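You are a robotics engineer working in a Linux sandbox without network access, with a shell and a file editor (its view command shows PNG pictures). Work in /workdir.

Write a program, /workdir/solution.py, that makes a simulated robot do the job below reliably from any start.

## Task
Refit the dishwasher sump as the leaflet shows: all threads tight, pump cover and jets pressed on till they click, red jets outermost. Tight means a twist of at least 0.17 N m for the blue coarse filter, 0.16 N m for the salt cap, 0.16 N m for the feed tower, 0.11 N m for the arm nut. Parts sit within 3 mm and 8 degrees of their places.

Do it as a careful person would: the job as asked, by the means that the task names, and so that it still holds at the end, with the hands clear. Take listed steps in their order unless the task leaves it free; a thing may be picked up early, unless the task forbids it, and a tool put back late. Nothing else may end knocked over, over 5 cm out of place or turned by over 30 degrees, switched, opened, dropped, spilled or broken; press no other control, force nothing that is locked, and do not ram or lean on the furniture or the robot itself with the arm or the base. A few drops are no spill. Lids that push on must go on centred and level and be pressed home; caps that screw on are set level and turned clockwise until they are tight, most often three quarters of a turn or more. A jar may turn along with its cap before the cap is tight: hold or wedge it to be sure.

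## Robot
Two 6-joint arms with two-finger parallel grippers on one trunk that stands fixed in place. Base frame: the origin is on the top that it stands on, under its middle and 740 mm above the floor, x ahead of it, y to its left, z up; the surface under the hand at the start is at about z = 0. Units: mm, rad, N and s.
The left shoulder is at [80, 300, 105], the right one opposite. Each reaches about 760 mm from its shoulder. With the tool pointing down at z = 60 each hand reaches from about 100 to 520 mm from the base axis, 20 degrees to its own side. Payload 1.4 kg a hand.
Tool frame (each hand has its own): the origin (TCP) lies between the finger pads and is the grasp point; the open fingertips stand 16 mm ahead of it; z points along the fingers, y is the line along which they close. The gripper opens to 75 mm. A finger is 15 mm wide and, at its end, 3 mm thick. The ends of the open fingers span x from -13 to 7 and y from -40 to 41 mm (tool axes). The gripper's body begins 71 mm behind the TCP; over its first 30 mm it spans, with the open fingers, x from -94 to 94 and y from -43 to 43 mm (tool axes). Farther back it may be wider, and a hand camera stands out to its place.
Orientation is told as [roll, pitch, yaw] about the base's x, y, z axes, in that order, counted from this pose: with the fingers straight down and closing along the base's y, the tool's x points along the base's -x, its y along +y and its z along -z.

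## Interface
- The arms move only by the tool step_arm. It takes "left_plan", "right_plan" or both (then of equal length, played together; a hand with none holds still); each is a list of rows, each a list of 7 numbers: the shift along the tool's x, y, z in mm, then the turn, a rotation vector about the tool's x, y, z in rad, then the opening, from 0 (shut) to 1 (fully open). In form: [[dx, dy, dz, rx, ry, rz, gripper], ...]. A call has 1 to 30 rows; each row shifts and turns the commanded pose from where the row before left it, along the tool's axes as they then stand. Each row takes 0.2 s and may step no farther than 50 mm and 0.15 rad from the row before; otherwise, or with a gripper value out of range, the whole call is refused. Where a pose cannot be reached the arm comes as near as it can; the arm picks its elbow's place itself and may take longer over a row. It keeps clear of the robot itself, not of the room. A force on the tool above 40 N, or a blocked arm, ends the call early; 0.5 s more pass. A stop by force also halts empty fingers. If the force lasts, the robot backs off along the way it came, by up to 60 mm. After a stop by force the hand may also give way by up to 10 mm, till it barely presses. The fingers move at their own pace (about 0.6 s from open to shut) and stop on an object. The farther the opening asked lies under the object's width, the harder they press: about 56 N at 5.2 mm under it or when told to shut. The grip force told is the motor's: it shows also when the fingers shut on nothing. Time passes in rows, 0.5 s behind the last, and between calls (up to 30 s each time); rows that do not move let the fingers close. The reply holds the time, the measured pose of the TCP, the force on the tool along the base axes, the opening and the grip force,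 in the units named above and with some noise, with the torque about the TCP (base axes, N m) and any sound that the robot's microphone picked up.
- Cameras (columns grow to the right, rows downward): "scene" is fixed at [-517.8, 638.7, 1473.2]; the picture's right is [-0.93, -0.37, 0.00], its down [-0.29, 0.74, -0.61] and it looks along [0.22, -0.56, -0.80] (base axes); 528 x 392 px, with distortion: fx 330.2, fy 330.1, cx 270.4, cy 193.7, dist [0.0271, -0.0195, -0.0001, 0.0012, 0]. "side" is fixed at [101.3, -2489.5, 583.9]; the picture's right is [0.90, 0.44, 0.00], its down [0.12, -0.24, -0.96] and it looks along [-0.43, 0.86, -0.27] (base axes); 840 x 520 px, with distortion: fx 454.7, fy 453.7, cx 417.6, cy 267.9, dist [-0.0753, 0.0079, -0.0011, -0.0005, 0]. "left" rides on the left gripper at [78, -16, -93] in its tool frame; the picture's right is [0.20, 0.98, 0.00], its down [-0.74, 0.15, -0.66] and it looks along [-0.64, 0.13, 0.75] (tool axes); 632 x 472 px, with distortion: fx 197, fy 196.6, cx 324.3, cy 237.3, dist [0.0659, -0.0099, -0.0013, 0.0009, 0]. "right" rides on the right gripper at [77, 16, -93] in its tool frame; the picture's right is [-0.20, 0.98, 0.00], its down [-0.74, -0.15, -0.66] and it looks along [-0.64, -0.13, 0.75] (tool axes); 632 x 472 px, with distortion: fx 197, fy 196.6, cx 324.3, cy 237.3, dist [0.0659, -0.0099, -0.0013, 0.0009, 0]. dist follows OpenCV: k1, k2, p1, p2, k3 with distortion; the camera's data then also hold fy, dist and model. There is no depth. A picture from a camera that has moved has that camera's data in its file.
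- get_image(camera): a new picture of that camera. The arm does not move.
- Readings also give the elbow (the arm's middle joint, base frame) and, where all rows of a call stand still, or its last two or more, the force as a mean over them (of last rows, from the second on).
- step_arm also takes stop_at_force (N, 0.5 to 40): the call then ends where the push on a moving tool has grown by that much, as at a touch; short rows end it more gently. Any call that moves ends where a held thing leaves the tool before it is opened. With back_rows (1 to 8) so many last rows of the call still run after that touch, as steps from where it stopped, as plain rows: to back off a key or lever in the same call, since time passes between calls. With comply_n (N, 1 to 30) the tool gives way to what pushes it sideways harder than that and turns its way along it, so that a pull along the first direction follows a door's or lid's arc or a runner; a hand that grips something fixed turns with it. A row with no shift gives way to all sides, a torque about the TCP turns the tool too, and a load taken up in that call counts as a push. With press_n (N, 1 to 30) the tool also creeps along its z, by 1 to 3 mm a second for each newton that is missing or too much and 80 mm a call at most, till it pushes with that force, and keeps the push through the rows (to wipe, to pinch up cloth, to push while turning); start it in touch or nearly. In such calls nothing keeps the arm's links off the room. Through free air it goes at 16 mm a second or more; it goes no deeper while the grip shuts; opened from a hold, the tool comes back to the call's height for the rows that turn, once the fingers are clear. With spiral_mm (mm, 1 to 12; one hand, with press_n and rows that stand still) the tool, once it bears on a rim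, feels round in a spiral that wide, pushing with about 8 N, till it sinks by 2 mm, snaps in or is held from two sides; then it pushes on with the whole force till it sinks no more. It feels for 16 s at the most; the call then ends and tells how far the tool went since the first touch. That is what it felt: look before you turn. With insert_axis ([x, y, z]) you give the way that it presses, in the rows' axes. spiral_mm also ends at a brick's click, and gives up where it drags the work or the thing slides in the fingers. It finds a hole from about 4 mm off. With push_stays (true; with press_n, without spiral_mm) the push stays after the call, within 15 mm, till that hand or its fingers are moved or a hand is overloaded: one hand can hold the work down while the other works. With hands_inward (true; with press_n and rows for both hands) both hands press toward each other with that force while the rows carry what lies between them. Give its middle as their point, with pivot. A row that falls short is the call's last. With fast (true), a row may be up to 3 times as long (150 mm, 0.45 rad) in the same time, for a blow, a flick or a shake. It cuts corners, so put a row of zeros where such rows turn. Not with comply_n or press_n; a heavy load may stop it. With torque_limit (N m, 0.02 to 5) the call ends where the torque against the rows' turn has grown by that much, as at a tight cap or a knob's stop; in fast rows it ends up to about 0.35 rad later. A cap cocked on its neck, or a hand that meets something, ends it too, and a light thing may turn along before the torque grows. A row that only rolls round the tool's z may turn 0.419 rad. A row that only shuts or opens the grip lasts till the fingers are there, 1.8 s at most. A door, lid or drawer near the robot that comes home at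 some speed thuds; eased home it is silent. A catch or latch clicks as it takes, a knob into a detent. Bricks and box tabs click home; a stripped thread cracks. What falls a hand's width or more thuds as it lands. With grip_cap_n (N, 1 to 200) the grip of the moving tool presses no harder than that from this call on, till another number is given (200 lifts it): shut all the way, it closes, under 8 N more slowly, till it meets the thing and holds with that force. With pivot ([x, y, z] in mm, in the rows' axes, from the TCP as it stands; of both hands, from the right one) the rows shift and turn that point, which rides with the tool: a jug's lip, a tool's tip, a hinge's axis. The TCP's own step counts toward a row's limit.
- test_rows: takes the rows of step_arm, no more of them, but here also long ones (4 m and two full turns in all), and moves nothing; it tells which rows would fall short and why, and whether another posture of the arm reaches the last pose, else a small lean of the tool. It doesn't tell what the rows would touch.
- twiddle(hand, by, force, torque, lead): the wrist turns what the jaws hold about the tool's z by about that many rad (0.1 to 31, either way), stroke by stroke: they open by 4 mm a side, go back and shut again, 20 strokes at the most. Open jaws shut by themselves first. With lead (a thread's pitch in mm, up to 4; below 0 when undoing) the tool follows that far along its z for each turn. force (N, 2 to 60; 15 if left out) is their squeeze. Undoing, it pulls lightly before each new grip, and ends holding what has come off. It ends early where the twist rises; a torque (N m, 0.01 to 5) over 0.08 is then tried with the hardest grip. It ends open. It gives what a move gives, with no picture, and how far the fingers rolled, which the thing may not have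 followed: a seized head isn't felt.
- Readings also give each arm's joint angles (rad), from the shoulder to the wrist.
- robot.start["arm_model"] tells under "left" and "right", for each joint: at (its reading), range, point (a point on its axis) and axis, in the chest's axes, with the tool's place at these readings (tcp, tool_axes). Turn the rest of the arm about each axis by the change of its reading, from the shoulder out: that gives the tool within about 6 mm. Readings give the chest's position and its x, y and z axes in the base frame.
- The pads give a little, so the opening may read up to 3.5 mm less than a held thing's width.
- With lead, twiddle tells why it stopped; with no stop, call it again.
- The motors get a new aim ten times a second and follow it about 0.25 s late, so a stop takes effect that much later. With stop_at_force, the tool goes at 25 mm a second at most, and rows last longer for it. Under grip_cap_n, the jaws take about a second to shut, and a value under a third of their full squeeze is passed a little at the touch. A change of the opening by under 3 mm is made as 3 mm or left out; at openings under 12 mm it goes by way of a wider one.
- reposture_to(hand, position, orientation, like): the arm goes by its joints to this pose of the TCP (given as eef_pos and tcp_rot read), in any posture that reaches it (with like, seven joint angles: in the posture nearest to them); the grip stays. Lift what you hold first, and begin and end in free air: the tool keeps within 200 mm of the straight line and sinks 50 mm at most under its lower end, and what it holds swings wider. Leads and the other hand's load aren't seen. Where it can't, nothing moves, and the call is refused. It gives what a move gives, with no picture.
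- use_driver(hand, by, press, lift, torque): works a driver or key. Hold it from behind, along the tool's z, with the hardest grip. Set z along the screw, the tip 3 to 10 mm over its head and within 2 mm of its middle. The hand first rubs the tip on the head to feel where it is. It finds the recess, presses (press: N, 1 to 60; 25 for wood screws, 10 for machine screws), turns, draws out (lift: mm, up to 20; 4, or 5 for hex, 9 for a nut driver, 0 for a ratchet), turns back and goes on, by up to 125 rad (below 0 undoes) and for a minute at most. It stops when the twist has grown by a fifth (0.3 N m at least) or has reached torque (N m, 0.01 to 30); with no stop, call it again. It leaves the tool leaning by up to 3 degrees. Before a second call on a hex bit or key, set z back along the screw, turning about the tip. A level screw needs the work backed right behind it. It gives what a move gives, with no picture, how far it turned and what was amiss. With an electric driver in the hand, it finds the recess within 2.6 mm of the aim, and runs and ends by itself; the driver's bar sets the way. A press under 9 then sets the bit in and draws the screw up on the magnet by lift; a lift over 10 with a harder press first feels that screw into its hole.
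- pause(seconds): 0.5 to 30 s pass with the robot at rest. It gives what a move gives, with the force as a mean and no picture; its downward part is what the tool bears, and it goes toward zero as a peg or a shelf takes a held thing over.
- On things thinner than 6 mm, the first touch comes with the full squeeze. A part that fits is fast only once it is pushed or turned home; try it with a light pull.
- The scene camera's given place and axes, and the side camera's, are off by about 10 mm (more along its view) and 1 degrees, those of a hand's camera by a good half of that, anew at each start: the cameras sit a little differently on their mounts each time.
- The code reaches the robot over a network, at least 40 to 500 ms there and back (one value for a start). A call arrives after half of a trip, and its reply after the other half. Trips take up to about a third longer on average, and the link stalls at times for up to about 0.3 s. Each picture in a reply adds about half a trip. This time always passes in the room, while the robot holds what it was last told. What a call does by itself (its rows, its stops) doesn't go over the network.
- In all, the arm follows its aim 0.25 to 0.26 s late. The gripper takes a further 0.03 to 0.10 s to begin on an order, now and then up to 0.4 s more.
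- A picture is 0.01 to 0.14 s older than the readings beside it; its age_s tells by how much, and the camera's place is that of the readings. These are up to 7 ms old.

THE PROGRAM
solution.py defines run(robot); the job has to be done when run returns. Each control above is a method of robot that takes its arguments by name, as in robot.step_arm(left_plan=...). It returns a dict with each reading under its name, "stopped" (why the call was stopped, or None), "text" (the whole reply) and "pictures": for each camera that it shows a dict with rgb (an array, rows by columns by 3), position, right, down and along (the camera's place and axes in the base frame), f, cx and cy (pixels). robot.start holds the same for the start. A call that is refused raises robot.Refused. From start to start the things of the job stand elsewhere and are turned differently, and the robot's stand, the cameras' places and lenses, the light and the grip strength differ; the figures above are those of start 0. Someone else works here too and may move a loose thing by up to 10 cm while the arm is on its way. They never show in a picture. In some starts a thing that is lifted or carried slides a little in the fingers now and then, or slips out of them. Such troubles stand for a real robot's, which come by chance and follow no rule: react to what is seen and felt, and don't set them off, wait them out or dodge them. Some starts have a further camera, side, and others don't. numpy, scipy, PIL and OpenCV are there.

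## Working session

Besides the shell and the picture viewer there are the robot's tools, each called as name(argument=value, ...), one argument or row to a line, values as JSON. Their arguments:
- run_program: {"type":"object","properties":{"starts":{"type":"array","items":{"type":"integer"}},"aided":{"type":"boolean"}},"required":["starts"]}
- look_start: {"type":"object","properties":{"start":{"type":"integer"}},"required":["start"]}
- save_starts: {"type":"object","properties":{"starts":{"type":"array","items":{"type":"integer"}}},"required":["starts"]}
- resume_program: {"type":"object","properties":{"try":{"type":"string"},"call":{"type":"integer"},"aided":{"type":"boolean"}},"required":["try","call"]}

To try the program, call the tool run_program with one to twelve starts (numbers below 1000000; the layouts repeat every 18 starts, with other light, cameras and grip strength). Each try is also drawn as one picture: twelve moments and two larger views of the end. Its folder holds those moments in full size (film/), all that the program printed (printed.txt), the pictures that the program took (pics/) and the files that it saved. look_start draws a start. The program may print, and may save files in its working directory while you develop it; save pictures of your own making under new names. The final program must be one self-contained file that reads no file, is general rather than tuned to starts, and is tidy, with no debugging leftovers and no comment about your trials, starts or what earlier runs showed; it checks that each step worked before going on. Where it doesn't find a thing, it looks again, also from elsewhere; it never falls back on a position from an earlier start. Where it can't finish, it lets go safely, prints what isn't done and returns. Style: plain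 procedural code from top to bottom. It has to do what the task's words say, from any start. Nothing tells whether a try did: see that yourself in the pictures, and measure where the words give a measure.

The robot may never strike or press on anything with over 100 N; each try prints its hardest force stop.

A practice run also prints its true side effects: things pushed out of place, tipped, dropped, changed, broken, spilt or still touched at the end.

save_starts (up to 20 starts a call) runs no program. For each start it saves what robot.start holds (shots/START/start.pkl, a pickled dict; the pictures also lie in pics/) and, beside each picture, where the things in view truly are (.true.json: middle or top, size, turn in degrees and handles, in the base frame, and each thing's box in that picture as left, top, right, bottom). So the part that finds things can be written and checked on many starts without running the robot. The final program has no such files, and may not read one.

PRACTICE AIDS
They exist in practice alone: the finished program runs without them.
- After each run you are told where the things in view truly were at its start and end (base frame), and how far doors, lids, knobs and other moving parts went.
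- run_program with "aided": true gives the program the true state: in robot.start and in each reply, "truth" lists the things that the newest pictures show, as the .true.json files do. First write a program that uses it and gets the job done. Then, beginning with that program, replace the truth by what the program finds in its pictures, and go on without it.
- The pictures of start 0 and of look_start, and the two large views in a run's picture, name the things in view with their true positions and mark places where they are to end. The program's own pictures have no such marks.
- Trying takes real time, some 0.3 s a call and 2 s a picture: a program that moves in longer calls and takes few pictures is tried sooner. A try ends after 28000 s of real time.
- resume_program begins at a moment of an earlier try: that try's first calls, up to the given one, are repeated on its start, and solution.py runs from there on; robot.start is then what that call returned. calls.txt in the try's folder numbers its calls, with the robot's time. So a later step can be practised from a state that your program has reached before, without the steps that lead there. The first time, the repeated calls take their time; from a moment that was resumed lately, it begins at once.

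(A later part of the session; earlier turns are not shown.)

```bash
cd /workdir; cat src/c_vision.py src/d_robot.py
```

```text
from b_shapes import *

# ---------------------------------------------------------------- pictures


def make_view(picture, T, blockers=()):
    rgb = np.ascontiguousarray(picture["rgb"])
    return Record(rgb=rgb, T=T, blockers=list(blockers), slopes=None, colours=None,
                  f=np.array([picture["f"], picture.get("fy", picture["f"])]), c=np.array([picture["cx"], picture["cy"]]),
                  dist=np.array(picture.get("dist", np.zeros(5)), float),
                  tone=cv2.GaussianBlur(np.log(rgb.astype(np.float32) + 40), (0, 0), 0.6))


def project(view, P):
    X = (np.asarray(P, float) - view.T[:3, 3]) @ view.T[:3, :3]
    depth = np.maximum(X[..., 2], 1e-3)
    x, y = X[..., 0] / depth, X[..., 1] / depth
    r2 = np.minimum(x * x + y * y, 5)
    k1, k2, p1, p2, k3 = view.dist
    s = 1 + r2 * (k1 + r2 * (k2 + r2 * k3))
    uv = np.stack([x * s + 2 * p1 * x * y + p2 * (r2 + 2 * x * x), y * s + p1 * (r2 + 2 * y * y) + 2 * p2 * x * y], -1)
    return np.where(X[..., 2:] > 5, uv * view.f + view.c, -999.).clip(-999, 1999)


def rays(view, uv):
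    K = np.array([[view.f[0], 0, view.c[0]], [0, view.f[1], view.c[1]], [0, 0, 1]])
    xy = cv2.undistortPointsIter(np.asarray(uv, float).reshape(-1, 1, 2), K, view.dist, None, None, (3, 30, 1e-7))
    return unit(np.c_[xy[:, 0], np.ones(len(xy))] @ view.T[:3, :3].T)


def in_picture(view, uv, margin=4):
    height, width = view.rgb.shape[:2]
    return (uv > margin).all(-1) & (uv[..., 0] < width - 1 - margin) & (uv[..., 1] < height - 1 - margin)


def solid_edges(solid, eye, spacing):
    """Points, tangents and outward directions on the creases and outlines of a solid."""
    if solid.kind != "lathe":
        if not len(solid.edges):
            return [np.zeros((0, 3))] * 3
        a, b = solid.edges[:, 0], solid.edges[:, 1]
        ends = np.cumsum(norm(b - a))
        along = np.arange(spacing / 2, ends[-1], spacing * (2 if solid.kind == "hull" else 1))
        i = np.searchsorted(ends, along)
        tangent = unit(b - a)[i]
        P = b[i] - tangent * (ends[i] - along)[:, None]
        return P, tangent, np.cross(tangent, UP) + np.sign(P[:, 2:] - solid.at[2]) * UP
    found, profile, e = [], solid.profile, eye - solid.at
    normals = unit(np.diff(profile, axis=0))[:, ::-1] * (1, -1)
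    for i, (r, z) in enumerate(profile):
        if r > 0 and i not in solid.smooth:
            m = unit(normals[max(i - 1, 0)] + normals[min(i, len(normals) - 1)])
            a = np.linspace(0, 2 * np.pi, int(min(max(6.3 * r / spacing, 14), 90)), endpoint=False)
            u = np.stack([np.cos(a), np.sin(a), 0 * a], 1)
            found.append((solid.at + r * u + z * UP, u[:, [1, 0, 2]] * (-1, 1, 0), m[0] * u + m[1] * UP))
    for (r0, z0), (r1, z1), (nr, nz) in zip(profile, profile[1:], normals):
        c = (r0 - nz / nr * (e[2] - z0)) / max(np.hypot(e[0], e[1]), 1e-6) if nr > 0.3 and abs(z1 - z0) > 1.5 else 1
        if abs(c) < 1:
            for a in np.arctan2(e[1], e[0]) + np.arccos(c) * np.array([1, -1]):
                u = np.array([np.cos(a), np.sin(a), 0])
                A, D = r0 * u + z0 * UP, (r1 - r0) * u + (z1 - z0) * UP
                k = int(np.sqrt(max(D @ D - (D @ unit(e - A)) ** 2, 0)) / spacing + 0.7)
                t = (np.arange(k)[:, None] + 0.5) / max(k, 1)
                found.append((solid.at + A + t * D, 0 * t + unit(D), 0 * t + nr * u + nz * UP))
    return [np.vstack(x) for x in zip(*found)]


def solid_hides(solid, P, eye):
    """Which of the points the solid hides from the eye."""
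    D = eye - P
    if solid.kind == "wires":
        return np.zeros(len(P), bool)
    if solid.kind == "hull":
        rate = D @ solid.planes[:, :3].T
        t = -(P @ solid.planes[:, :3].T + solid.planes[:, 3]) / np.where(rate == 0, 1e-12, rate)
        return np.where(rate < 0, t, 0).max(1).clip(0) < np.where(rate >= 0, t, 1).min(1).clip(None, 1)
    P = P - solid.at
    (r0, z0), (r1, z1) = solid.profile[:-1].T, solid.profile[1:].T
    z1 = np.where(z1 == z0, z0 + 0.01, z1)
    slope = (r1 - r0) / (z1 - z0)
    u, v = r0 + slope * (P[:, 2:] - z0), slope * D[:, 2:]
    a = (D[:, :2] ** 2).sum(1)[:, None] - v * v
    b = (P[:, :2] * D[:, :2]).sum(1)[:, None] - u * v
    square = b * b - a * ((P[:, :2] ** 2).sum(1)[:, None] - u * u)
    t = (-b + np.array([1, -1])[:, None, None] * np.sqrt(np.abs(square))) / (a + 1e-12)
    z = P[:, 2:] + t * D[:, 2:]
    return ((square > 0) & (t > 0) & (t < 1) & ((z - z0) * (z - z1) <= 0)).any((0, 2))


def solid_size(solid):
    """Radius of a ball round the solid's reference point that holds all of it."""
    if solid.kind == "lathe":
        return norm(solid.profile).max()
    return norm(solid.points - solid.at).max() if solid.kind == "hull" else 0.


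def unhidden(P, eye, bodies):
    """Which points no body, a (shape, pose) pair, hides from the eye."""
    seen = np.ones(len(P), bool)
    if not len(P):
        return seen
    middle = P.mean(0)
    spread, way = norm(P - middle).max(), eye - middle
    for shape, T in bodies:
        for solid in shape:
            offset = apply(T, solid.at) - middle
            if norm(offset - way * np.clip(offset @ way / (way @ way), 0, 1)) < spread + solid_size(solid) and seen.any():
                seen[seen] = ~solid_hides(solid, (P[seen] - T[:3, 3]) @ T[:3, :3], (eye - T[:3, 3]) @ T[:3, :3])
    return seen


def visible_edges(view, shape, T, others=(), pixels=3.):
    """Edge points and tangents, in the shape's frame, that the view shows."""
    eye = (view.T[:3, 3] - T[:3, 3]) @ T[:3, :3]
    found = [solid_edges(s, eye, pixels * norm(eye - s.at) / view.f[0]) for s in shape]
    P, tangent, out = [np.vstack(x) for x in zip(*found)]
    seen = in_picture(view, project(view, apply(T, P)))
    lifted = apply(T, P + 0.25 * out + 0.1 * unit(eye - P))
    seen[seen] = unhidden(lifted[seen], view.T[:3, 3], [(shape, T), *view.blockers, *others])
    return P[seen], tangent[seen]


def edge_geometry(view, T, P, tangent):
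    """Picture places and normals of edge points, and how the pose moves them along those normals."""
    W = apply(T, P)
    uv = project(view, W + 0.05 * np.vstack([np.zeros(3), np.eye(3)])[:, None])
    flow = (uv[1:] - uv[0]) / 0.05
    d = unit(np.einsum("kn,kni->ni", T[:3, :3] @ tangent.T, flow))
    n = d[:, ::-1] * (-1, 1)
    G = (flow * n).sum(2).T
    return uv[0], n, np.c_[G, np.cross(W - T[:3, 3], G)]


def edge_profiles(view, uv, n, reach):
    s = np.arange(-reach - 1, reach + 1.01, 0.5)
    grid = (uv[:, None] + s[:, None] * n[:, None]).astype(np.float32)
    tone = cv2.remap(view.tone, grid[..., 0], grid[..., 1], cv2.INTER_LINEAR, borderMode=cv2.BORDER_REPLICATE)
    return norm(tone[:, 2:] - tone[:, :-2])


def strength(slope):
    slope = np.maximum(slope - 0.015, 0)
    return slope / (slope + 0.08)


def nearest_edges(slopes, reach):
    """Offset and weight of the best edge along each profile."""
    s = np.arange(-reach, reach + 0.01, 0.5)
    a, b, c = slopes[:, :-2], slopes[:, 1:-1], slopes[:, 2:]
    offset = s + 0.25 * (a - c) / np.minimum(a - 2 * b + c, -1e-6)
    merit = ((b >= a) & (b > c) & (b > 0.025)) * b ** 0.3 * np.exp(-0.5 * (s / (0.6 * reach)) ** 2)
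    i = np.arange(len(slopes)), merit.argmax(1)
    return np.where(merit[i] > 0, offset[i], 0), (merit[i] > 0) * strength(b[i])


def best_shift(view, uv, n, reach):
    """The shift in the picture that lays most edge points on like-directed edges, and its score."""
    if view.slopes is None:
        gx, gy = [cv2.Sobel(view.tone, -1, a, 1 - a, scale=0.125) for a in (1, 0)]
        xx, xy, yy = (gx * gx).sum(2), (gx * gy).sum(2), (gy * gy).sum(2)
        along = [cv2.sqrt(np.abs(xx * c * c + 2 * xy * c * s + yy * s * s))
                 for c, s in unit(turns(2, np.arange(8) * np.pi / 8)[:, :2, 0]).tolist()]
        clear = [np.maximum(along[k] - along[k - 4] - 0.01, 0) for k in range(8)]
        view.slopes = [np.pad((255 * cv2.GaussianBlur(g / (g + 0.06), (0, 0), 1.2)).astype(np.uint8), 64) for g in clear]
    kinds = np.round(np.arctan2(n[:, 1], n[:, 0]) * 8 / np.pi).astype(int) % 8
    total = np.zeros((2 * reach + 1,) * 2, np.int32)
    for (u, v), k in zip(uv.round().astype(int) + 64 - reach, kinds):
        total += view.slopes[k][v:v + 2 * reach + 1, u:u + 2 * reach + 1]
    v, u = np.unravel_index(total.argmax(), total.shape)
    return np.array([u - reach, v - reach], float), total.max() / 255 / len(uv)


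def search_edges(slopes, J, prior, off, reach, rng):
    """The small motion that puts most edge points on edges, by an annealed random search."""
    merit = strength(slopes) * (0.25 + 0.75 * slopes / (cv2.dilate(slopes, np.ones((1, 5))) + 1e-6)) ** 2
    cov = np.linalg.inv(J.T @ J / len(J) / (0.4 * reach) ** 2 + prior)
    mean, best, rows = np.zeros(6), np.zeros(6), np.arange(len(J)) * merit.shape[1]
    for _ in range(9):
        d = np.vstack([best, mean + rng.standard_normal((200, 6)) @ np.linalg.cholesky(cov).T])
        table = cv2.GaussianBlur(merit, (0, 1), max(0.8, 0.7 * np.sqrt(6 * np.mean((J @ cov) * J))))
        table[:, [0, -1]] = merit.mean()
        at = (d @ J.T * 2 + merit.shape[1] / 2).clip(0, merit.shape[1] - 1).astype(int)
        value = table.ravel()[at + rows].sum(1) - 0.5 * (((d + off) @ prior) * (d + off)).sum(1)
        top = d[np.argsort(-value)[:20]]
        cov, mean, best = 0.3 * cov + 0.7 * np.cov(top.T), top.mean(0), top[0]
    return best


def fit(views, shape, T0, spread, others=(), shift=0, reaches=(4,), start=None, seed=0):
    """The pose near T0 that lays a shape's edges on those of the pictures.

    spread holds the prior's deviations or its information matrix. The score is the mean match, 0 to 1.
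    """
    prior = np.diag(np.asarray(spread, float) ** -2) if np.ndim(spread) == 1 else spread
    T, rng = T0 if start is None else start, np.random.default_rng(seed)
    for stage, reach in [("shift", shift)] * bool(shift) + [("search", r) for r in reaches] + [("polish", 1.5)] * 2:
        edges = [(v, *visible_edges(v, shape, T, others)) for v in views]
        edges = [(v, *edge_geometry(v, T, P, tangent)) for v, P, tangent in edges if len(P) >= 8]
        if not edges:
            return Record(T=T, score=0., count=0, information=0 * prior)
        J, off = np.vstack([e[3] for e in edges]), difference(T, T0)
        if stage == "shift":
            goal = np.concatenate([n @ best_shift(v, uv, n, reach)[0] for v, uv, n, _ in edges])
            T = nudged(T, np.linalg.solve(0.05 * J.T @ J + prior, 0.05 * J.T @ goal - prior @ off))
            continue
        slopes = np.vstack([edge_profiles(v, uv, n, reach) for v, uv, n, _ in edges])
        if stage == "search":
            T = nudged(T, search_edges(slopes, J, prior, off, reach, rng))
            continue
        goal, weight = nearest_edges(slopes, reach)
        d = np.zeros(6)
        for _ in range(4):
            w = weight / (1 + ((goal - J @ d) / 0.6) ** 2)
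            information = (J.T * w) @ J
            d = np.linalg.solve(information + prior, J.T @ (w * goal) - prior @ off)
        T = nudged(T, d)
    match = np.sqrt(weight) * np.exp(-0.5 * ((goal - J @ d) / 0.7) ** 2)
    return Record(T=T, score=float(match.mean()), count=len(J), information=information)
from c_vision import *

# ---------------------------------------------------------------- where the hands truly are

# An arm's errors: base shift and turn, joint offsets, sag under gravity, backlash, tool shift and turn,
# and a rest that changes with posture.
BASE, OFFSET, SAG, BACKLASH, TOOL, REST = [slice(6 * i, 6 * i + 6) for i in range(6)]
ERROR_SPREAD = np.r_[20, 20, 6, .012, .012, .04, [.03] * 3, [.045] * 3, 1e-4, .018, .016, .04, .04, .01, [.001] * 6,
                     [1.5] * 3, [.006] * 3, [.45] * 3, [.0023] * 3]
FRICTION_LAG = np.array([.005, .010, .011, .008, .005, .003])


class Unfinished(Exception):
    """The job cannot go on."""


class Setback(Exception):
    """A step went wrong and has to be begun again."""


def read_pose(reply, hand):
    R = Rotation.from_euler("xyz", reply[hand + "_tcp_rot"]).as_matrix() @ np.diag([-1., 1., -1.])
    return frame(R, reply[hand + "_eef_pos"])


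def new_arm(start, hand):
    side = 1 if hand == "left" else -1
    base = np.array([60., 300. * side + start["chest position"][1], 0.])
    q = joints_for(base, read_pose(start, hand))
    return Record(name=hand, side=side, base=base, q=q, aim=q, aim_checks=2, sense=np.zeros(6), opening=75., width=75.,
                  errors=np.zeros(36), cov=np.diag(ERROR_SPREAD ** 2), seen_q=q, mount=None, load=None, held=None, grey=(.15, -.05),
                  force=np.zeros(3), torque=np.zeros(3))


def take_readings(arm, reply):
    q = joints_for(arm.base, read_pose(reply, arm.name))
    arm.sense = np.where(np.abs(q - arm.q) > .004, np.sign(q - arm.q), arm.sense)
    arm.q, arm.width = q, reply[arm.name + "_gripper_width"]
    arm.force, arm.torque = np.array(reply[arm.name + "_wrist_force"]), np.array(reply[arm.name + "_ft_torque"])


def gravity_levers(arm, q):
    T, points, axes = forward(arm.base, q)
    weight = T[..., :3, 3] - T[..., :3, :3] @ (44, 0, 110)
    return (np.cross(weight[..., None, :] - points, -UP) * axes).sum(-1) / 1000


def joint_errors(arm, q):
    return arm.errors[OFFSET] + arm.errors[SAG] * gravity_levers(arm, q) + arm.errors[BACKLASH] * arm.sense


def end_errors(arm):
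    """The base's and the tool's errors as frames."""
    foot = frame(p=arm.base)
    return nudged(foot, arm.errors[BASE]) @ inverse(foot), nudged(np.eye(4), arm.errors[TOOL] + arm.errors[REST])


def true_pose(arm, q=None):
    q = arm.q if q is None else q
    base, tool = end_errors(arm)
    return base @ forward(arm.base, q + joint_errors(arm, q))[0] @ tool


def joints_to(arm, T):
    """The joint readings at which the tool truly is at T."""
    base, tool = end_errors(arm)
    q = joints_for(arm.base, inverse(base) @ T @ inverse(tool))
    return q - joint_errors(arm, q - arm.errors[OFFSET])


def error_jacobian(arm, point, q):
    """How each error shifts and turns the hand, taken at a point."""
    def twists(axes, through):
        return np.vstack([np.cross(axes, point - through).T, axes.T])

    def rigid(R, origin):
        return np.hstack([np.vstack([R, 0 * R]), twists(R.T, origin)])

    T, points, axes = forward(arm.base, q + joint_errors(arm, q))
    joints, tool = twists(axes, points), rigid(T[:3, :3], T[:3, 3])
    return np.hstack([rigid(np.eye(3), arm.base), joints, joints * gravity_levers(arm, q), joints * arm.sense, tool, tool])


def calibrate_mount(arm, pictures):
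    """Finds the camera's place on the hand from the open fingers, which stay sharp in the mean of its pictures."""
    first, pose = pictures[0]
    given = inverse(pose) @ frame(Rotation.from_matrix(np.array([first[k] for k in ("right", "down", "along")]).T).as_matrix(),
                                  first["position"])
    view = make_view({**first, "rgb": np.mean([p["rgb"] for p, _ in pictures], 0)}, np.eye(4))
    fingers, T0 = finger_wires(75, -arm.side), inverse(given)
    lever = np.eye(6)
    lever[:3, 3:] = np.cross(np.eye(3), -T0[:3, 3]).T
    prior = lever.T @ np.diag(np.r_[[6.] * 3, [.01] * 3] ** -2) @ lever
    best = max((fit([view], fingers, T0, prior, shift=shift, reaches=reaches, seed=seed)
                for seed in range(3) for shift, reaches in ((0, (18, 10, 5, 3)), (30, (12, 6, 3)))), key=lambda f: f.score)
    arm.mount = inverse(best.T)
    return best.score


def locate_view(job, arm, view, learn=True):
    """Sets a view's place from the sump in it, and learns the arm's errors from that."""
    kept = np.ones(36)
    kept[REST] = np.exp(-norm(arm.q - arm.seen_q) ** 2 / 0.3 ** 2) * 0.9
    arm.errors, arm.seen_q = arm.errors * kept, arm.q
    arm.cov = arm.cov * np.outer(kept, kept) + np.diag((1 - kept ** 2) * ERROR_SPREAD ** 2)
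    place_view(arm, view)
    H = -error_jacobian(arm, job.sump[:3, 3], arm.q)
    cov = H @ arm.cov @ H.T
    G = error_jacobian(arm, view.T[:3, 3], arm.q)
    doubt = np.sqrt(np.diag(G @ arm.cov @ G.T))
    pixels = view.f[0] * (norm(doubt[3:]) + norm(doubt[:3]) / 250)
    shift, reaches = (40, (14, 8, 4)) if pixels > 25 else (16, (8, 4)) if pixels > 7 else (0, (4,))
    found = fit([view], SUMP, job.sump, np.linalg.inv(2 * cov), bodies(job), shift, reaches)
    if found.count < 80 or found.score < 0.45:
        return found
    information, prior = 0.15 * found.information, np.linalg.inv(2 * cov)
    gain = arm.cov @ H.T @ np.linalg.inv(np.eye(6) + information @ cov)
    arm.errors = arm.errors + gain @ (0.15 * (found.information + prior) @ difference(found.T, job.sump))
    if learn:
        arm.cov = arm.cov - gain @ information @ H @ arm.cov
    place_view(arm, view)
    return found


def place_view(arm, view):
    view.arm, view.q, view.tool = arm, arm.q, true_pose(arm)
    view.T, view.blockers = view.tool @ arm.mount, [(gripper_solids(arm.width), view.tool)]


def bodies(job, without=None):
    """Shapes and poses of the parts whose places are known."""
    return [(part.shape, part.T) for part in job.parts if part.T is not None and part is not without]


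def find_sump(job, sightings):
    """Tries places all along the bench against all views, then fits the best."""
    def merit(view, T):
        P, tangent = visible_edges(view, SUMP, T, pixels=5.)
        return len(P) * max(best_shift(view, *edge_geometry(view, T, P, tangent)[:2], 24)[1] - 0.25, 0) if len(P) > 50 else 0

    places = [frame(p=(x, y, 0)) for x in (350, 410) for y in range(-160, 361, 40)]
    merits = np.array([[merit(view, T) for _, view in sightings] for T in places])
    tries = []
    for i in np.argsort(-merits.sum(1))[:3]:
        for k in np.argsort(-merits[i])[:2]:
            view = sightings[k][1]
            found = fit([view], SUMP, places[i], [40, 40, 15, .06, .06, .08], shift=30, reaches=(14, 8, 4))
            tries.append(((found.score - 0.35) * found.count, found, view))
    value, found, view = max(tries, key=lambda t: t[0])
    if found.score < 0.45:
        return None
    eye = view.T[:3, 3]
    job.sump = frame(p=swung(found.T, eye, turn_vector(found.T[:3, :3].T))[:3, 3] * (1, 1, 0))
    return found
```

```bash
cd /workdir; cat src/e_room.py src/f_motion.py
```

```text
from d_robot import *

# ---------------------------------------------------------------- keeping clear

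BOARD = box((-190, -420, -5), (106, 420, BOARD_TOP))
PEG = stud(14, BOARD_TOP, 21, -147, 235)
LEAFLET = hull([(x, y, z) for y in (-275, 275) for x, z in ((124, 0), (314, 265), (400, 265), (400, 0))])
TOWEL = box((-190, -700, 0), (130, -505, 85))
POSTS = [stud(60, 0, 60), stud(30, 0, 900), stud(55, 0, 150, 60, 300), stud(55, 0, 150, 60, -300)]


def fixtures(job):
    return [(SUMP + [BOARD, PEG, LEAFLET, TOWEL], job.sump), (POSTS, np.eye(4))]


def solid_distance(solid, P):
    """A lower bound on the distance of points from a solid whose hollows are filled; below 0 inside."""
    if solid.kind == "hull":
        return (P @ solid.planes[:, :3].T + solid.planes[:, 3]).max(-1)
    r, z = np.hypot(P[:, 0] - solid.at[0], P[:, 1] - solid.at[1]), P[:, 2]
    return np.min([np.maximum(r - max(r0, r1), np.maximum(z0 - z, z - z1))
                   for (r0, z0), (r1, z1) in zip(solid.profile, solid.profile[1:]) if z1 > z0], 0)


def clearance(P, radii, obstacles, floor=True):
    """For each set of balls, its least distance from the obstacles, told up to 25 mm."""
    flat, radii = P.reshape(-1, 3), np.broadcast_to(radii, P.shape[:-1]).ravel()
    least = np.minimum(flat[:, 2] - radii, 25) if floor else np.full(len(flat), 25.)
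    order = np.argsort(flat[:, 1])
    across = flat[order, 1]
    for shape, T in obstacles:
        for solid in shape:
            corners = apply(T, outline_points([solid]))
            low, high = corners.min(0) - 25 - radii.max(), corners.max(0) + 25 + radii.max()
            near = order[np.searchsorted(across, low[1]):np.searchsorted(across, high[1])]
            near = near[((flat[near] > low) & (flat[near] < high)).all(1)]
            distance = solid_distance(solid, (flat[near] - T[:3, 3]) @ T[:3, :3])
            least[near] = np.minimum(least[near], distance - radii[near])
    return least.reshape(P.shape[:-1]).min(-1)


def outline_points(shape, count=12):
    """Points whose convex hull is about that of the shape."""
    ring = turns(2, np.arange(count) * 2 * np.pi / count)[:, :, 0]
    return np.vstack([s.points if s.kind == "hull" else
                      np.vstack([s.at + r * ring + z * UP for r, z in s.profile if r > 0]) for s in shape])


def hand_balls(arm, width):
    """Balls, in the tool frame, that stand for the fingers, the gripper's body, the camera and the wrist."""
    balls = []
    for z, back, thick in [(15.5, -5, 2.6), (9, -9, 3.6), (2, -15, 4.8), (-6, -21, 6), (-15, -29, 7.5), (-27, -41, 13),
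                           (-40, -54, 18.5), (-54, -70, 24.5)]:
        for x in np.linspace(7.5, back, 2 + int((7.5 - back) / 16)):
            balls += [(x, side * (width / 2 + y), z, 0.02 * (15.5 - z)) for side in (1, -1) for y in (0, thick)]
    half = max(43, width / 2 + 25) - 8
    balls += [(x, y, -71 if x < -50 else -68, 11) for x in np.linspace(-86, 0, 6) for y in np.linspace(-half, half, 5)]
    balls += [(x, -16 * arm.side + y, z, 13) for x, z in ((85, -85), (65, -104), (92, -106), (35, -115)) for y in (-13, 13)]
    balls += [(-44, 0, z, 40) for z in (-105, -140, -175, -210)]
    balls = np.array(balls)
    return balls[:, :3], balls[:, 3]


def self_clearance(arm, q, T):
    """Distance of the camera and the fingers from the hand's own upper arm and forearm."""
    points = forward(arm.base, q)[1]
    P = apply(T, [(85, -16 * arm.side, -95), (0, 0, -10), (-20, 0, -70)])
    least = []
    for k in (1, 2):
        a, d = points[..., k, None, :], (points[..., k + 1, :] - points[..., k, :])[..., None, :]
        t = (((P - a) * d).sum(-1) / (d * d).sum(-1)).clip(0, 1)
        least.append(norm(P - a - t[..., None] * d).min(-1) - 70)
    return np.minimum(*least)


def ease(arm, T):
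    """How far tool poses are from the arm's limits, in rad; below 0 where it cannot take them."""
    q = joints_to(arm, T)
    return np.minimum(joint_room(q), self_clearance(arm, q, T) / 100)
from e_room import *

# ---------------------------------------------------------------- moving


def call(job, method, **arguments):
    reply = getattr(job.robot, method)(**arguments)
    for arm in job.arms.values():
        take_readings(arm, reply)
    return reply


def send(job, arm, aims, **options):
    """Plays commanded joint angles as rows, and returns the last reply."""
    for first in range(0, len(aims), 30):
        chunk = np.vstack([arm.aim, aims[first:first + 30]])
        poses = forward(arm.base, chunk)[0]
        steps = inverse(poses[:-1]) @ poses[1:]
        rows = np.c_[steps[:, :3, 3], turn_vector(steps[:, :3, :3]), np.full(len(steps), arm.opening / 75)]
        reply = call(job, "step_arm", **{arm.name + "_plan": rows.round(6).tolist()}, **options)
        arm.aim = chunk[-1]
        reply["short"] = "out of reach" in reply["text"] or "would meet" in reply["text"]
        if reply["stopped"] or reply["short"] or "press_n" in options:
            arm.aim, arm.aim_checks = arm.q, 0
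            break
    return reply


def in_steps(arm, qs, pace):
    """Cuts a path of joint angles into rows of about even length."""
    fine = np.vstack([np.linspace(a, b, 12)[:-1] for a, b in zip(qs, qs[1:])] + [qs[-1]])
    poses = forward(arm.base, fine)[0]
    steps = inverse(poses[:-1]) @ poses[1:]
    effort = np.r_[0, np.cumsum(np.maximum(norm(steps[:, :3, 3]), 350 * norm(turn_vector(steps[:, :3, :3]))) + 1e-6)]
    at = np.linspace(0, effort[-1], int(effort[-1] / pace) + 2)
    return np.stack([np.interp(at, effort, fine[:, j]) for j in range(6)], 1)


def follow(job, arm, qs, pace=36, **options):
    """Moves through joint readings, leading each joint by its friction lag, and corrects what it holds for the command."""
    path = in_steps(arm, [arm.q, *qs], pace)
    lead = FRICTION_LAG * np.tanh(np.diff(path, axis=0) * min(len(path) - 1, 4) / 0.005)
    aims = in_steps(arm, [arm.aim, path[1] + lead[0]], 42)[1:]
    reply = send(job, arm, np.vstack([aims, (path[1:] + lead)[1:]]), **options)
    if not (reply["stopped"] or reply["short"] or "press_n" in options):
        arm.aim_checks += 1
        arm.aim = arm.aim + (arm.q - path[-1]).clip(-.06, .06) * max(1 / arm.aim_checks, 0.35)
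    return reply


def line(arm, A, B):
    """Joint readings along the straight way between two tool poses."""
    d = difference(B, A)
    count = int(max(norm(d[:3]) / 15, norm(d[3:]) / 0.08)) + 1
    return list(joints_to(arm, np.array([nudged(A, d * (i + 1) / count) for i in range(count)])))


def glide(job, arm, T, pace=20, **options):
    return follow(job, arm, line(arm, true_pose(arm), T), pace, **options)


def settle(job, arm, T, point, tolerance, tries=4):
    """Corrects the pose until a point of the tool frame is within the tolerance, sideways, of where T has it."""
    for _ in range(tries):
        now = true_pose(arm)
        miss = (apply(now, point) - apply(T, point)) * (1, 1, 0.4)
        if norm(miss) < tolerance and norm(difference(now, T)[3:]) < 0.03:
            break
        glide(job, arm, T)


def set_grip(job, arm, opening, force=200):
    arm.opening = float(np.clip(opening, 0, 75))
    send(job, arm, [arm.aim] * 2, grip_cap_n=force)


def take_picture(job, arm):
    return job.robot.get_image(camera=arm.name)["pictures"][arm.name]


def look(job, arm):
    view = make_view(take_picture(job, arm), np.eye(4))
    locate_view(job, arm, view)
    return view


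def polar_pose(arm, bearing, radius, height, pitch):
    """A pose round the arm's base; bearings, in degrees, count away from the other arm."""
    heading = np.radians(bearing) * arm.side
    return tool_frame(arm.base + (radius * np.cos(heading), radius * np.sin(heading), height), heading, np.radians(pitch))


SURVEY = [(0, 280, 240, 20), (-40, 280, 240, 20), (-65, 200, 185, 5), (-15, 160, 175, 5), (40, 160, 175, 5), (45, 280, 240, 20)]


def survey(job):
    """Looks over the bench with both hands, and from that learns their cameras' places and their errors."""
    shots = []
    for arm in job.arms.values():
        for place in SURVEY:
            follow(job, arm, [joints_to(arm, polar_pose(arm, *place))])
            shots.append((arm, arm.q, arm.sense, take_picture(job, arm)))
        calibrate_mount(arm, [(picture, forward(arm.base, q)[0]) for a, q, _, picture in shots if a is arm])
    views = [make_view(picture, np.eye(4)) for *_, picture in shots]

    def at_shot(i):
        arm, arm.q, arm.sense, _ = shots[i]
        return arm

    for i, view in enumerate(views):
        place_view(at_shot(i), view)
    if find_sump(job, [(None, v) for v in views]) is None:
        raise Unfinished("the sump was not found")
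    for i in sorted(range(len(views)), key=lambda i: -len(visible_edges(views[i], SUMP, job.sump)[0])):
        locate_view(job, at_shot(i), views[i])
    for i, view in enumerate(views):
        locate_view(job, at_shot(i), view, learn=False)
    return views
```

```bash
cd /workdir; cat src/g_finding.py
```

```text
from f_motion import *

# ---------------------------------------------------------------- finding loose parts

# Name, shape, colour, brightness against the bench, and the tilts in degrees at which the part rests.
PARTS = [("flat sieve", "sieve", "grey", (-.8, .1), (0, 180)),
         ("salt strainer", "strainer", "grey", (-.35, .9), (0, 90, 180)),
         ("impeller", "impeller", "grey", (-.3, .9), (0, 113)),
         ("fine filter", "fine filter", "grey", (-.7, .15), (0, 90)),
         ("pump cover", "pump cover", "grey", (-.1, .9), (0, 90, 180)),
         ("salt cap", "salt cap", "grey", (-1.5, -.3), (0, 90, 180)),
         ("coarse filter", "coarse filter", "blue", (-2, 2), (0, 82, 180)),
         ("feed tower", "tower", "grey", (-.6, .4), (0, 91)),
         ("bearing ring", "ring", "yellow", (-2, 2), (0,)),
         ("spray arm", "spray arm", "grey", (-.5, .5), (0, 180)),
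         ("arm nut", "nut", "grey", (-1.5, -.25), (0, 90, 180))]
PARTS += [(colour + " jet", "jet", colour, (-2, 2), (0, 90, 134, 180)) for colour in ("green", "red") for _ in range(2)]
SURE = 0.5


def skin_points(shape, count):
    """Points spread evenly over the surface of a shape's first solid, with their normals."""
    profile = shape[0].profile
    steps = np.diff(profile, axis=0)
    ends = np.r_[0, np.cumsum(norm(steps) * (profile[1:, 0] + profile[:-1, 0]))]
    at = (np.arange(count) + 0.5) / count * ends[-1]
    r, z = [np.interp(at, ends, c)[:, None] for c in profile.T]
    out, step = turns(2, 2.39996 * np.arange(count))[:, :, 0], unit(steps)[np.searchsorted(ends, at) - 1]
    return r * out + z * UP, step[:, 1:] * out - step[:, :1] * UP


def new_part(name, kind, colour, shade, tilts):
    shape = SHAPES[kind]
    outline = outline_points(shape, 24)
    wings = [np.linspace(a, b, 8) * 0.95 for s in shape if s.kind == "hull" for a, b in s.edges if norm(b - a) > 50]
    skin = np.vstack([skin_points(shape, 12 if wings else 48)[0], *wings])
    middle = UP * outline[:, 2].max() / 2
    return Record(name=name, kind=kind, shape=shape, colour=colour, shade=shade, tilts=np.radians(tilts), outline=outline,
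                  skin=skin, middle=middle, size=norm(outline - middle).max(), T=None, score=0., fitted=False, failed=[])


def colour_features(view):
    """Yellowness, greenness and brightness of each pixel."""
    red, green, blue = np.moveaxis(np.log(cv2.GaussianBlur(view.rgb.astype(np.float32), (0, 0), 0.7) + 12), -1, 0)
    return np.stack([(red + green) / 2 - blue, green - red, (red + green + blue) / 3], -1)


def sample(picture, uv):
    return picture[uv[..., 1].round().astype(int).clip(0, picture.shape[0] - 1),
                   uv[..., 0].round().astype(int).clip(0, picture.shape[1] - 1)]


def shown(view, P, others=()):
    seen = in_picture(view, project(view, P))
    seen[seen] = unhidden(P[seen], view.T[:3, 3], [*view.blockers, *others])
    return seen


def learn_grey(job, arm, views):
    """Takes the sump's steel plate as what grey looks like to this hand's camera."""
    plate = apply(job.sump, [(x, y, PLATE_TOP) for x in range(-80, 81, 10) for y in range(-120, 121, 10)])
    seen = [sample(colour_features(v), project(v, plate[shown(v, plate)])) for v in views if v.arm is arm]
    if sum(map(len, seen)) > 50:
        arm.grey = np.median(np.vstack(seen), 0)[:2]


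def colour_map(view, colour):
    """How much each pixel, from 0 to 1, has a colour."""
    if view.colours is None:
        features = colour_features(view)
        yellow, green = np.moveaxis(features[..., :2] - view.arm.grey, -1, 0)
        evidence = {"grey": np.minimum.reduce([(0.2 - yellow) / 0.16, (yellow + 0.4) / 0.2, (0.3 - abs(green + 0.03)) / 0.2]),
                    "blue": (-0.42 - yellow) / 0.25, "red": (-0.52 - green) / 0.3,
                    "green": np.minimum(green - 0.22, yellow + 0.25) / 0.2,
                    "yellow": np.minimum((yellow - 0.66) / 0.2, (green + 0.42) / 0.2)}
        hidden = np.pad(np.zeros(np.subtract(yellow.shape, 2), np.uint8), 1, constant_values=1)
        for solid in view.blockers[0][0]:
            corners = project(view, apply(view.tool, solid.points))
            cv2.fillConvexPoly(hidden, cv2.convexHull(corners[corners[:, 0] > -999].astype(np.int32)), 1)
        view.colours = {k: np.where(hidden, 0.3, (e + 0.5).clip(0, 1)).astype(np.float32) for k, e in evidence.items()}
        view.colours["brightness"] = features[..., 2]
    return view.colours[colour]


def ground(job, P):
    """Height of what lies under points: the bench, the board, its peg or the sump's plate."""
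    x, y, _ = np.moveaxis(apply(inverse(job.sump), P), -1, 0)
    return np.select([(abs(x) < 91) & (abs(y) < 139), np.hypot(x - PEG.at[0], y - PEG.at[1]) < 15,
                      (abs(x + 42) < 148) & (abs(y) < 420)], [PLATE_TOP, 21., BOARD_TOP], 0.)


def rested(job, part, T):
    """The poses raised or lowered until the part touches the ground."""
    P = apply(T, part.outline)
    return shifted(T, (ground(job, P) - P[..., 2]).max(-1)[..., None] * UP)


def resting_turns(part):
    """Ways that a part may be turned: resting on level ground, or leaning on the board's edge."""
    if part.kind == "spray arm":
        return np.vstack([turns(2, np.arange(30) * np.pi / 30) @ turns(0, tilt) for tilt in part.tilts])
    count = 24 if part.kind == "tower" else 12
    return np.vstack([turns(2, np.arange(n) * 2 * np.pi / n) @ turns(1, tilt)
                      for tilt, n in [(t, count if np.sin(t) > 0.1 else 1) for t in part.tilts] + [(0.38, 4)]])


def silhouette(view, part, T):
    """Points on a part, and points that show just outside its outline, in its frame."""
    eye = apply(inverse(T), view.T[:3, 3])
    sight = unit(part.middle - eye)
    across = unit(np.cross(sight, (0.48, 0.6, 0.64)))
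    ring = turns(2, np.arange(16) * np.pi / 8)[:, :2, 0] @ (across, np.cross(sight, across))
    offsets = part.outline - eye
    corners = part.outline[((offsets / (offsets @ sight)[:, None].clip(20)) @ ring.T).argmax(0)]
    outside = corners + max(3.5, 2.5 * norm(eye) / view.f[0]) * ring
    return part.skin, np.vstack([outside + (np.roll(outside, 1, 0) - outside) * t for t in (0, .33, .67)])


def colour_contrast(view, part, T, poses):
    """For poses near T, how much more of the part's colour lies inside its outline than round it."""
    inside, outside = [sample(colour_map(view, part.colour), project(view, apply(poses, P))) for P in silhouette(view, part, T)]
    return inside.mean(-1) - outside.mean(-1)


def climb(job, view, part, T, steps, rng):
    """Slides and turns a resting pose to where the colour contrast is highest."""
    for step in steps:
        moves = rng.standard_normal((100, 3)) * step
        moves[0] = 0
        R, middle = turns(2, moves[:, 2] / max(part.size, 40) / 1.5), apply(T, part.middle)
        poses = frame(R @ T[:3, :3], middle + moves * (1, 1, 0) + R @ (T[:3, 3] - middle))
        contrast = colour_contrast(view, part, T, poses)
        T = along_sight(job, view, part, poses[contrast.argmax()])
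    return contrast.max(), T


def well_known(job, without):
    return [(p.shape, p.T) for p in job.parts if p is not without and p.T is not None and p.score > SURE]


def colour_spots(job, views, part, near, within):
    """Places on the bench where the views agree on a patch of the part's colour, the plainest first."""
    middle, half = (job.sump[:2, 3] - (60, -60), (270, 580)) if near is None else (near[:2], within)
    X, Y = np.meshgrid(*[np.arange(a - 24, b + 24, 4.) for a, b in zip(middle - half, middle + half)], indexing="ij")
    P = np.stack([X.ravel(), Y.ravel(), 0 * X.ravel()], 1)
    P[:, 2], size = ground(job, P) + min(part.middle[2], 21), min(part.size, 30)
    weights = np.array([shown(v, P, well_known(job, part)) / norm(P - v.T[:3, 3]) ** 3 for v in views])
    top = (weights * [sample(colour_map(v, part.colour), project(v, P)) for v in views]).sum(0) / (weights.sum(0) + 1e-12)
    patch = cv2.GaussianBlur(top.reshape(X.shape), (0, 0), size / 8) - cv2.GaussianBlur(top.reshape(X.shape), (0, 0), size / 3)
    peaks = ((patch >= cv2.dilate(patch, np.ones((7, 7)))) & (patch > 0.04)).ravel()
    x, y, _ = apply(inverse(job.sump), P).T
    peaks &= (np.abs(P[:, :2] - middle) < half).all(1) & ((x < 150) | (abs(y) > 230))
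    return P[peaks][np.argsort(-patch.ravel()[peaks])]


def along_sight(job, view, part, T):
    """The pose moved along the line of sight until the part rests on the ground."""
    sight = apply(T, part.middle) - view.T[:3, 3]
    return shifted(T, sight * (rested(job, part, T) - T)[2, 3] / min(sight[2], -0.4 * norm(sight)))


def belief(T, point, spread):
    """Information matrix for a pose whose deviations are given at a point of it."""
    lever = np.eye(6)
    lever[:3, 3:] = np.cross(np.eye(3), T[:3, :3] @ point).T
    return lever.T @ np.diag(np.asarray(spread, float) ** -2) @ lever


def shading_match(view, part, T):
    """Correlation of the picture's brightness with the light that the sky would cast on the part."""
    P, normals = skin_points(part.shape, 500)
    P, normals = apply(T, P + 0.1 * normals), normals @ T[:3, :3].T
    seen = shown(view, P, [(part.shape, T)])
    P, normals = P[seen], normals[seen]
    sky = np.vstack([UP, unit(turns(2, np.arange(6) * np.pi / 3) @ (1, 0, 0.8))])
    light = np.log(1 + sum(unhidden(P, T[:3, 3] + 1000 * d, [(part.shape, T)]) * (normals @ d).clip(0) for d in sky))
    brightness = sample(colour_map(view, "brightness"), project(view, P))
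    if len(P) < 20:
        return 0.
    return np.cov(light, brightness)[0, 1] / np.hypot(light.std() * brightness.std(), 0.02)


def rating(view, part, T, others=()):
    """How well a fitted part matches a view in edges, colour and shading; about 0.6 where it is right."""
    P, tangent = visible_edges(view, part.shape, T, others)
    if len(P) < 12:
        return 0.
    offset, weight = nearest_edges(edge_profiles(view, *edge_geometry(view, T, P, tangent)[:2], 1.5), 1.5)
    edges = np.mean(np.sqrt(weight) * np.exp(-0.5 * (offset / 0.75) ** 2))
    richness = len(P) * norm(view.T[:3, 3] - T[:3, 3]) / (2 * min(part.size, 60) * view.f[0])
    inside, outside = [np.median(sample(colour_map(view, "brightness"), project(view, apply(T, points))))
                       for points in silhouette(view, part, T)]
    odd = max(part.shade[0] - inside + outside, inside - outside - part.shade[1], 0)
    shading = 0.6 if part.colour == "blue" else shading_match(view, part, T)
    return (edges * min(richness, 2.5) ** 0.2 * min(0.45 + 0.65 * colour_contrast(view, part, T, T), 1)
            * max(1 - odd, 0.5) * (0.75 + 0.33 * shading))


def height_doubt(view, point):
    """By how much, in mm, the height at which a view shows a point may be off."""
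    h = error_jacobian(view.arm, point, view.q)[2]
    return float(np.sqrt(h @ view.arm.cov @ h))


def fit_resting(job, views, part, T, others, seed):
    """Fits a part that lies on the ground; on level ground it takes a tilt at which the part can rest."""
    reaches = (10, 5, 3) if part.size > 50 else (6, 3)
    doubt = height_doubt(views[0], T[:3, 3])
    T = fit(views, part.shape, T, belief(T, part.middle, [6 + doubt] * 3 + [.2] * 3), others, 4 * (seed % 2), reaches, seed=seed).T
    tilt = angle_between(T[:3, 2], UP)
    rest = part.tilts[np.abs(part.tilts - tilt).argmin()]
    level = np.ptp(ground(job, apply(T, part.outline) + 9 * np.array([EX, -EX, EY, -EY])[:, None])) == 0
    snug = abs(rest - tilt) < (0.35 if level else 0.12) or np.hypot(*(T[:2, 3] - apply(job.sump, PEG.at)[:2])) < 10
    if snug:
        T = swung(T, apply(T, part.middle), unit(np.cross(UP, T[:3, 2])) * (rest - tilt))
    spread = [4 + doubt, 4 + doubt, doubt + (1 if level else 5)] + [.015 if snug else .1] * 2 + [.1]
    found = fit(views, part.shape, along_sight(job, views[0], part, T), belief(T, part.middle, spread), others, reaches=(3,), start=T)
    found.score = np.mean([rating(view, part, found.T, others) for view in views]) * (1 if snug else 0.8 if level else 0.95)
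    return found


def seek(job, views, part, near=None, within=0, fits=3):
    """Poses at which the views show a part, the likeliest first. Views of one place are fitted together."""
    others = [(SUMP + [BOARD], job.sump)] + [(p.shape, p.T) for p in job.parts if p.fitted]
    Rs, rng, found = resting_turns(part), np.random.default_rng(0), []
    step = min(4 + part.size / 3, 22)
    spots = [spot for spot in colour_spots(job, views, part, near, within) if not taken(job, part, spot[None], 4)]
    for spot in spots[:16]:
        around = spot + min(part.size, 70) * np.array([EX, -EX, EY, -EY, UP / 2, 0 * UP])
        worth = [shown(v, around, others[:1]).mean() ** 3 / norm(v.T[:3, 3] - spot) for v in views]
        showing = [views[i] for i in np.argsort(worth)[::-1][:1 if near is None else 2] if worth[i] > 0.4 * max(worth)]
        if not showing:
            continue
        guesses = [climb(job, showing[0], part, T, [step], rng) for T in rested(job, part, frame(Rs, spot - Rs @ part.middle))]
        guesses = guesses[:1] + sorted(guesses[1:], key=lambda g: -g[0])[:2 * fits]
        guesses = [climb(job, showing[0], part, T, [step, step / 2, step / 4], rng) for _, T in guesses]
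        guesses = guesses[:1] + sorted(guesses[1:], key=lambda g: -g[0])[:fits]
        found += [(fit_resting(job, showing, part, T, others, 1), showing) for contrast, T in guesses if contrast > 0.3]
    found.sort(key=lambda f: -f[0].score)
    again = [fit_resting(job, showing, part, f.T, others, seed) for f, showing in found[:3] for seed in (2, 3)]
    found = sorted([f for f, _ in found] + again, key=lambda f: -f.score)
    return [f for f in found if not taken(job, part, apply(f.T, part.skin), 0)]


def taken(job, part, points, margin):
    """Whether the towel, an arm's foot, or another part that was seen well, is where the points are."""
    known = well_known(job, part) + [([TOWEL], job.sump), (POSTS, np.eye(4))]
    return np.mean(clearance(points[:, None], 0, known, floor=False) < margin) > 0.3


def find_parts(job, views, parts):
    """Finds the parts, those that are easiest to tell first, and notes where else each might be."""
    for part in parts:
        part.T, part.score = None, 0.
    found = {}
    for part in sorted(parts, key=lambda p: (-p.size * (p.kind != "fine filter") - 12 * (p.kind == "jet"))):
        earlier = [f for f in found.get(part.name, []) if not taken(job, part, apply(f.T, part.skin), 3)]
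        found[part.name] = earlier or seek(job, views, part, fits=6 if part.size > 50 else 3)
        part.places = [apply(f.T, part.middle) for f in found[part.name]]
        if part.places:
            part.T, part.score = found[part.name][0].T, found[part.name][0].score
```

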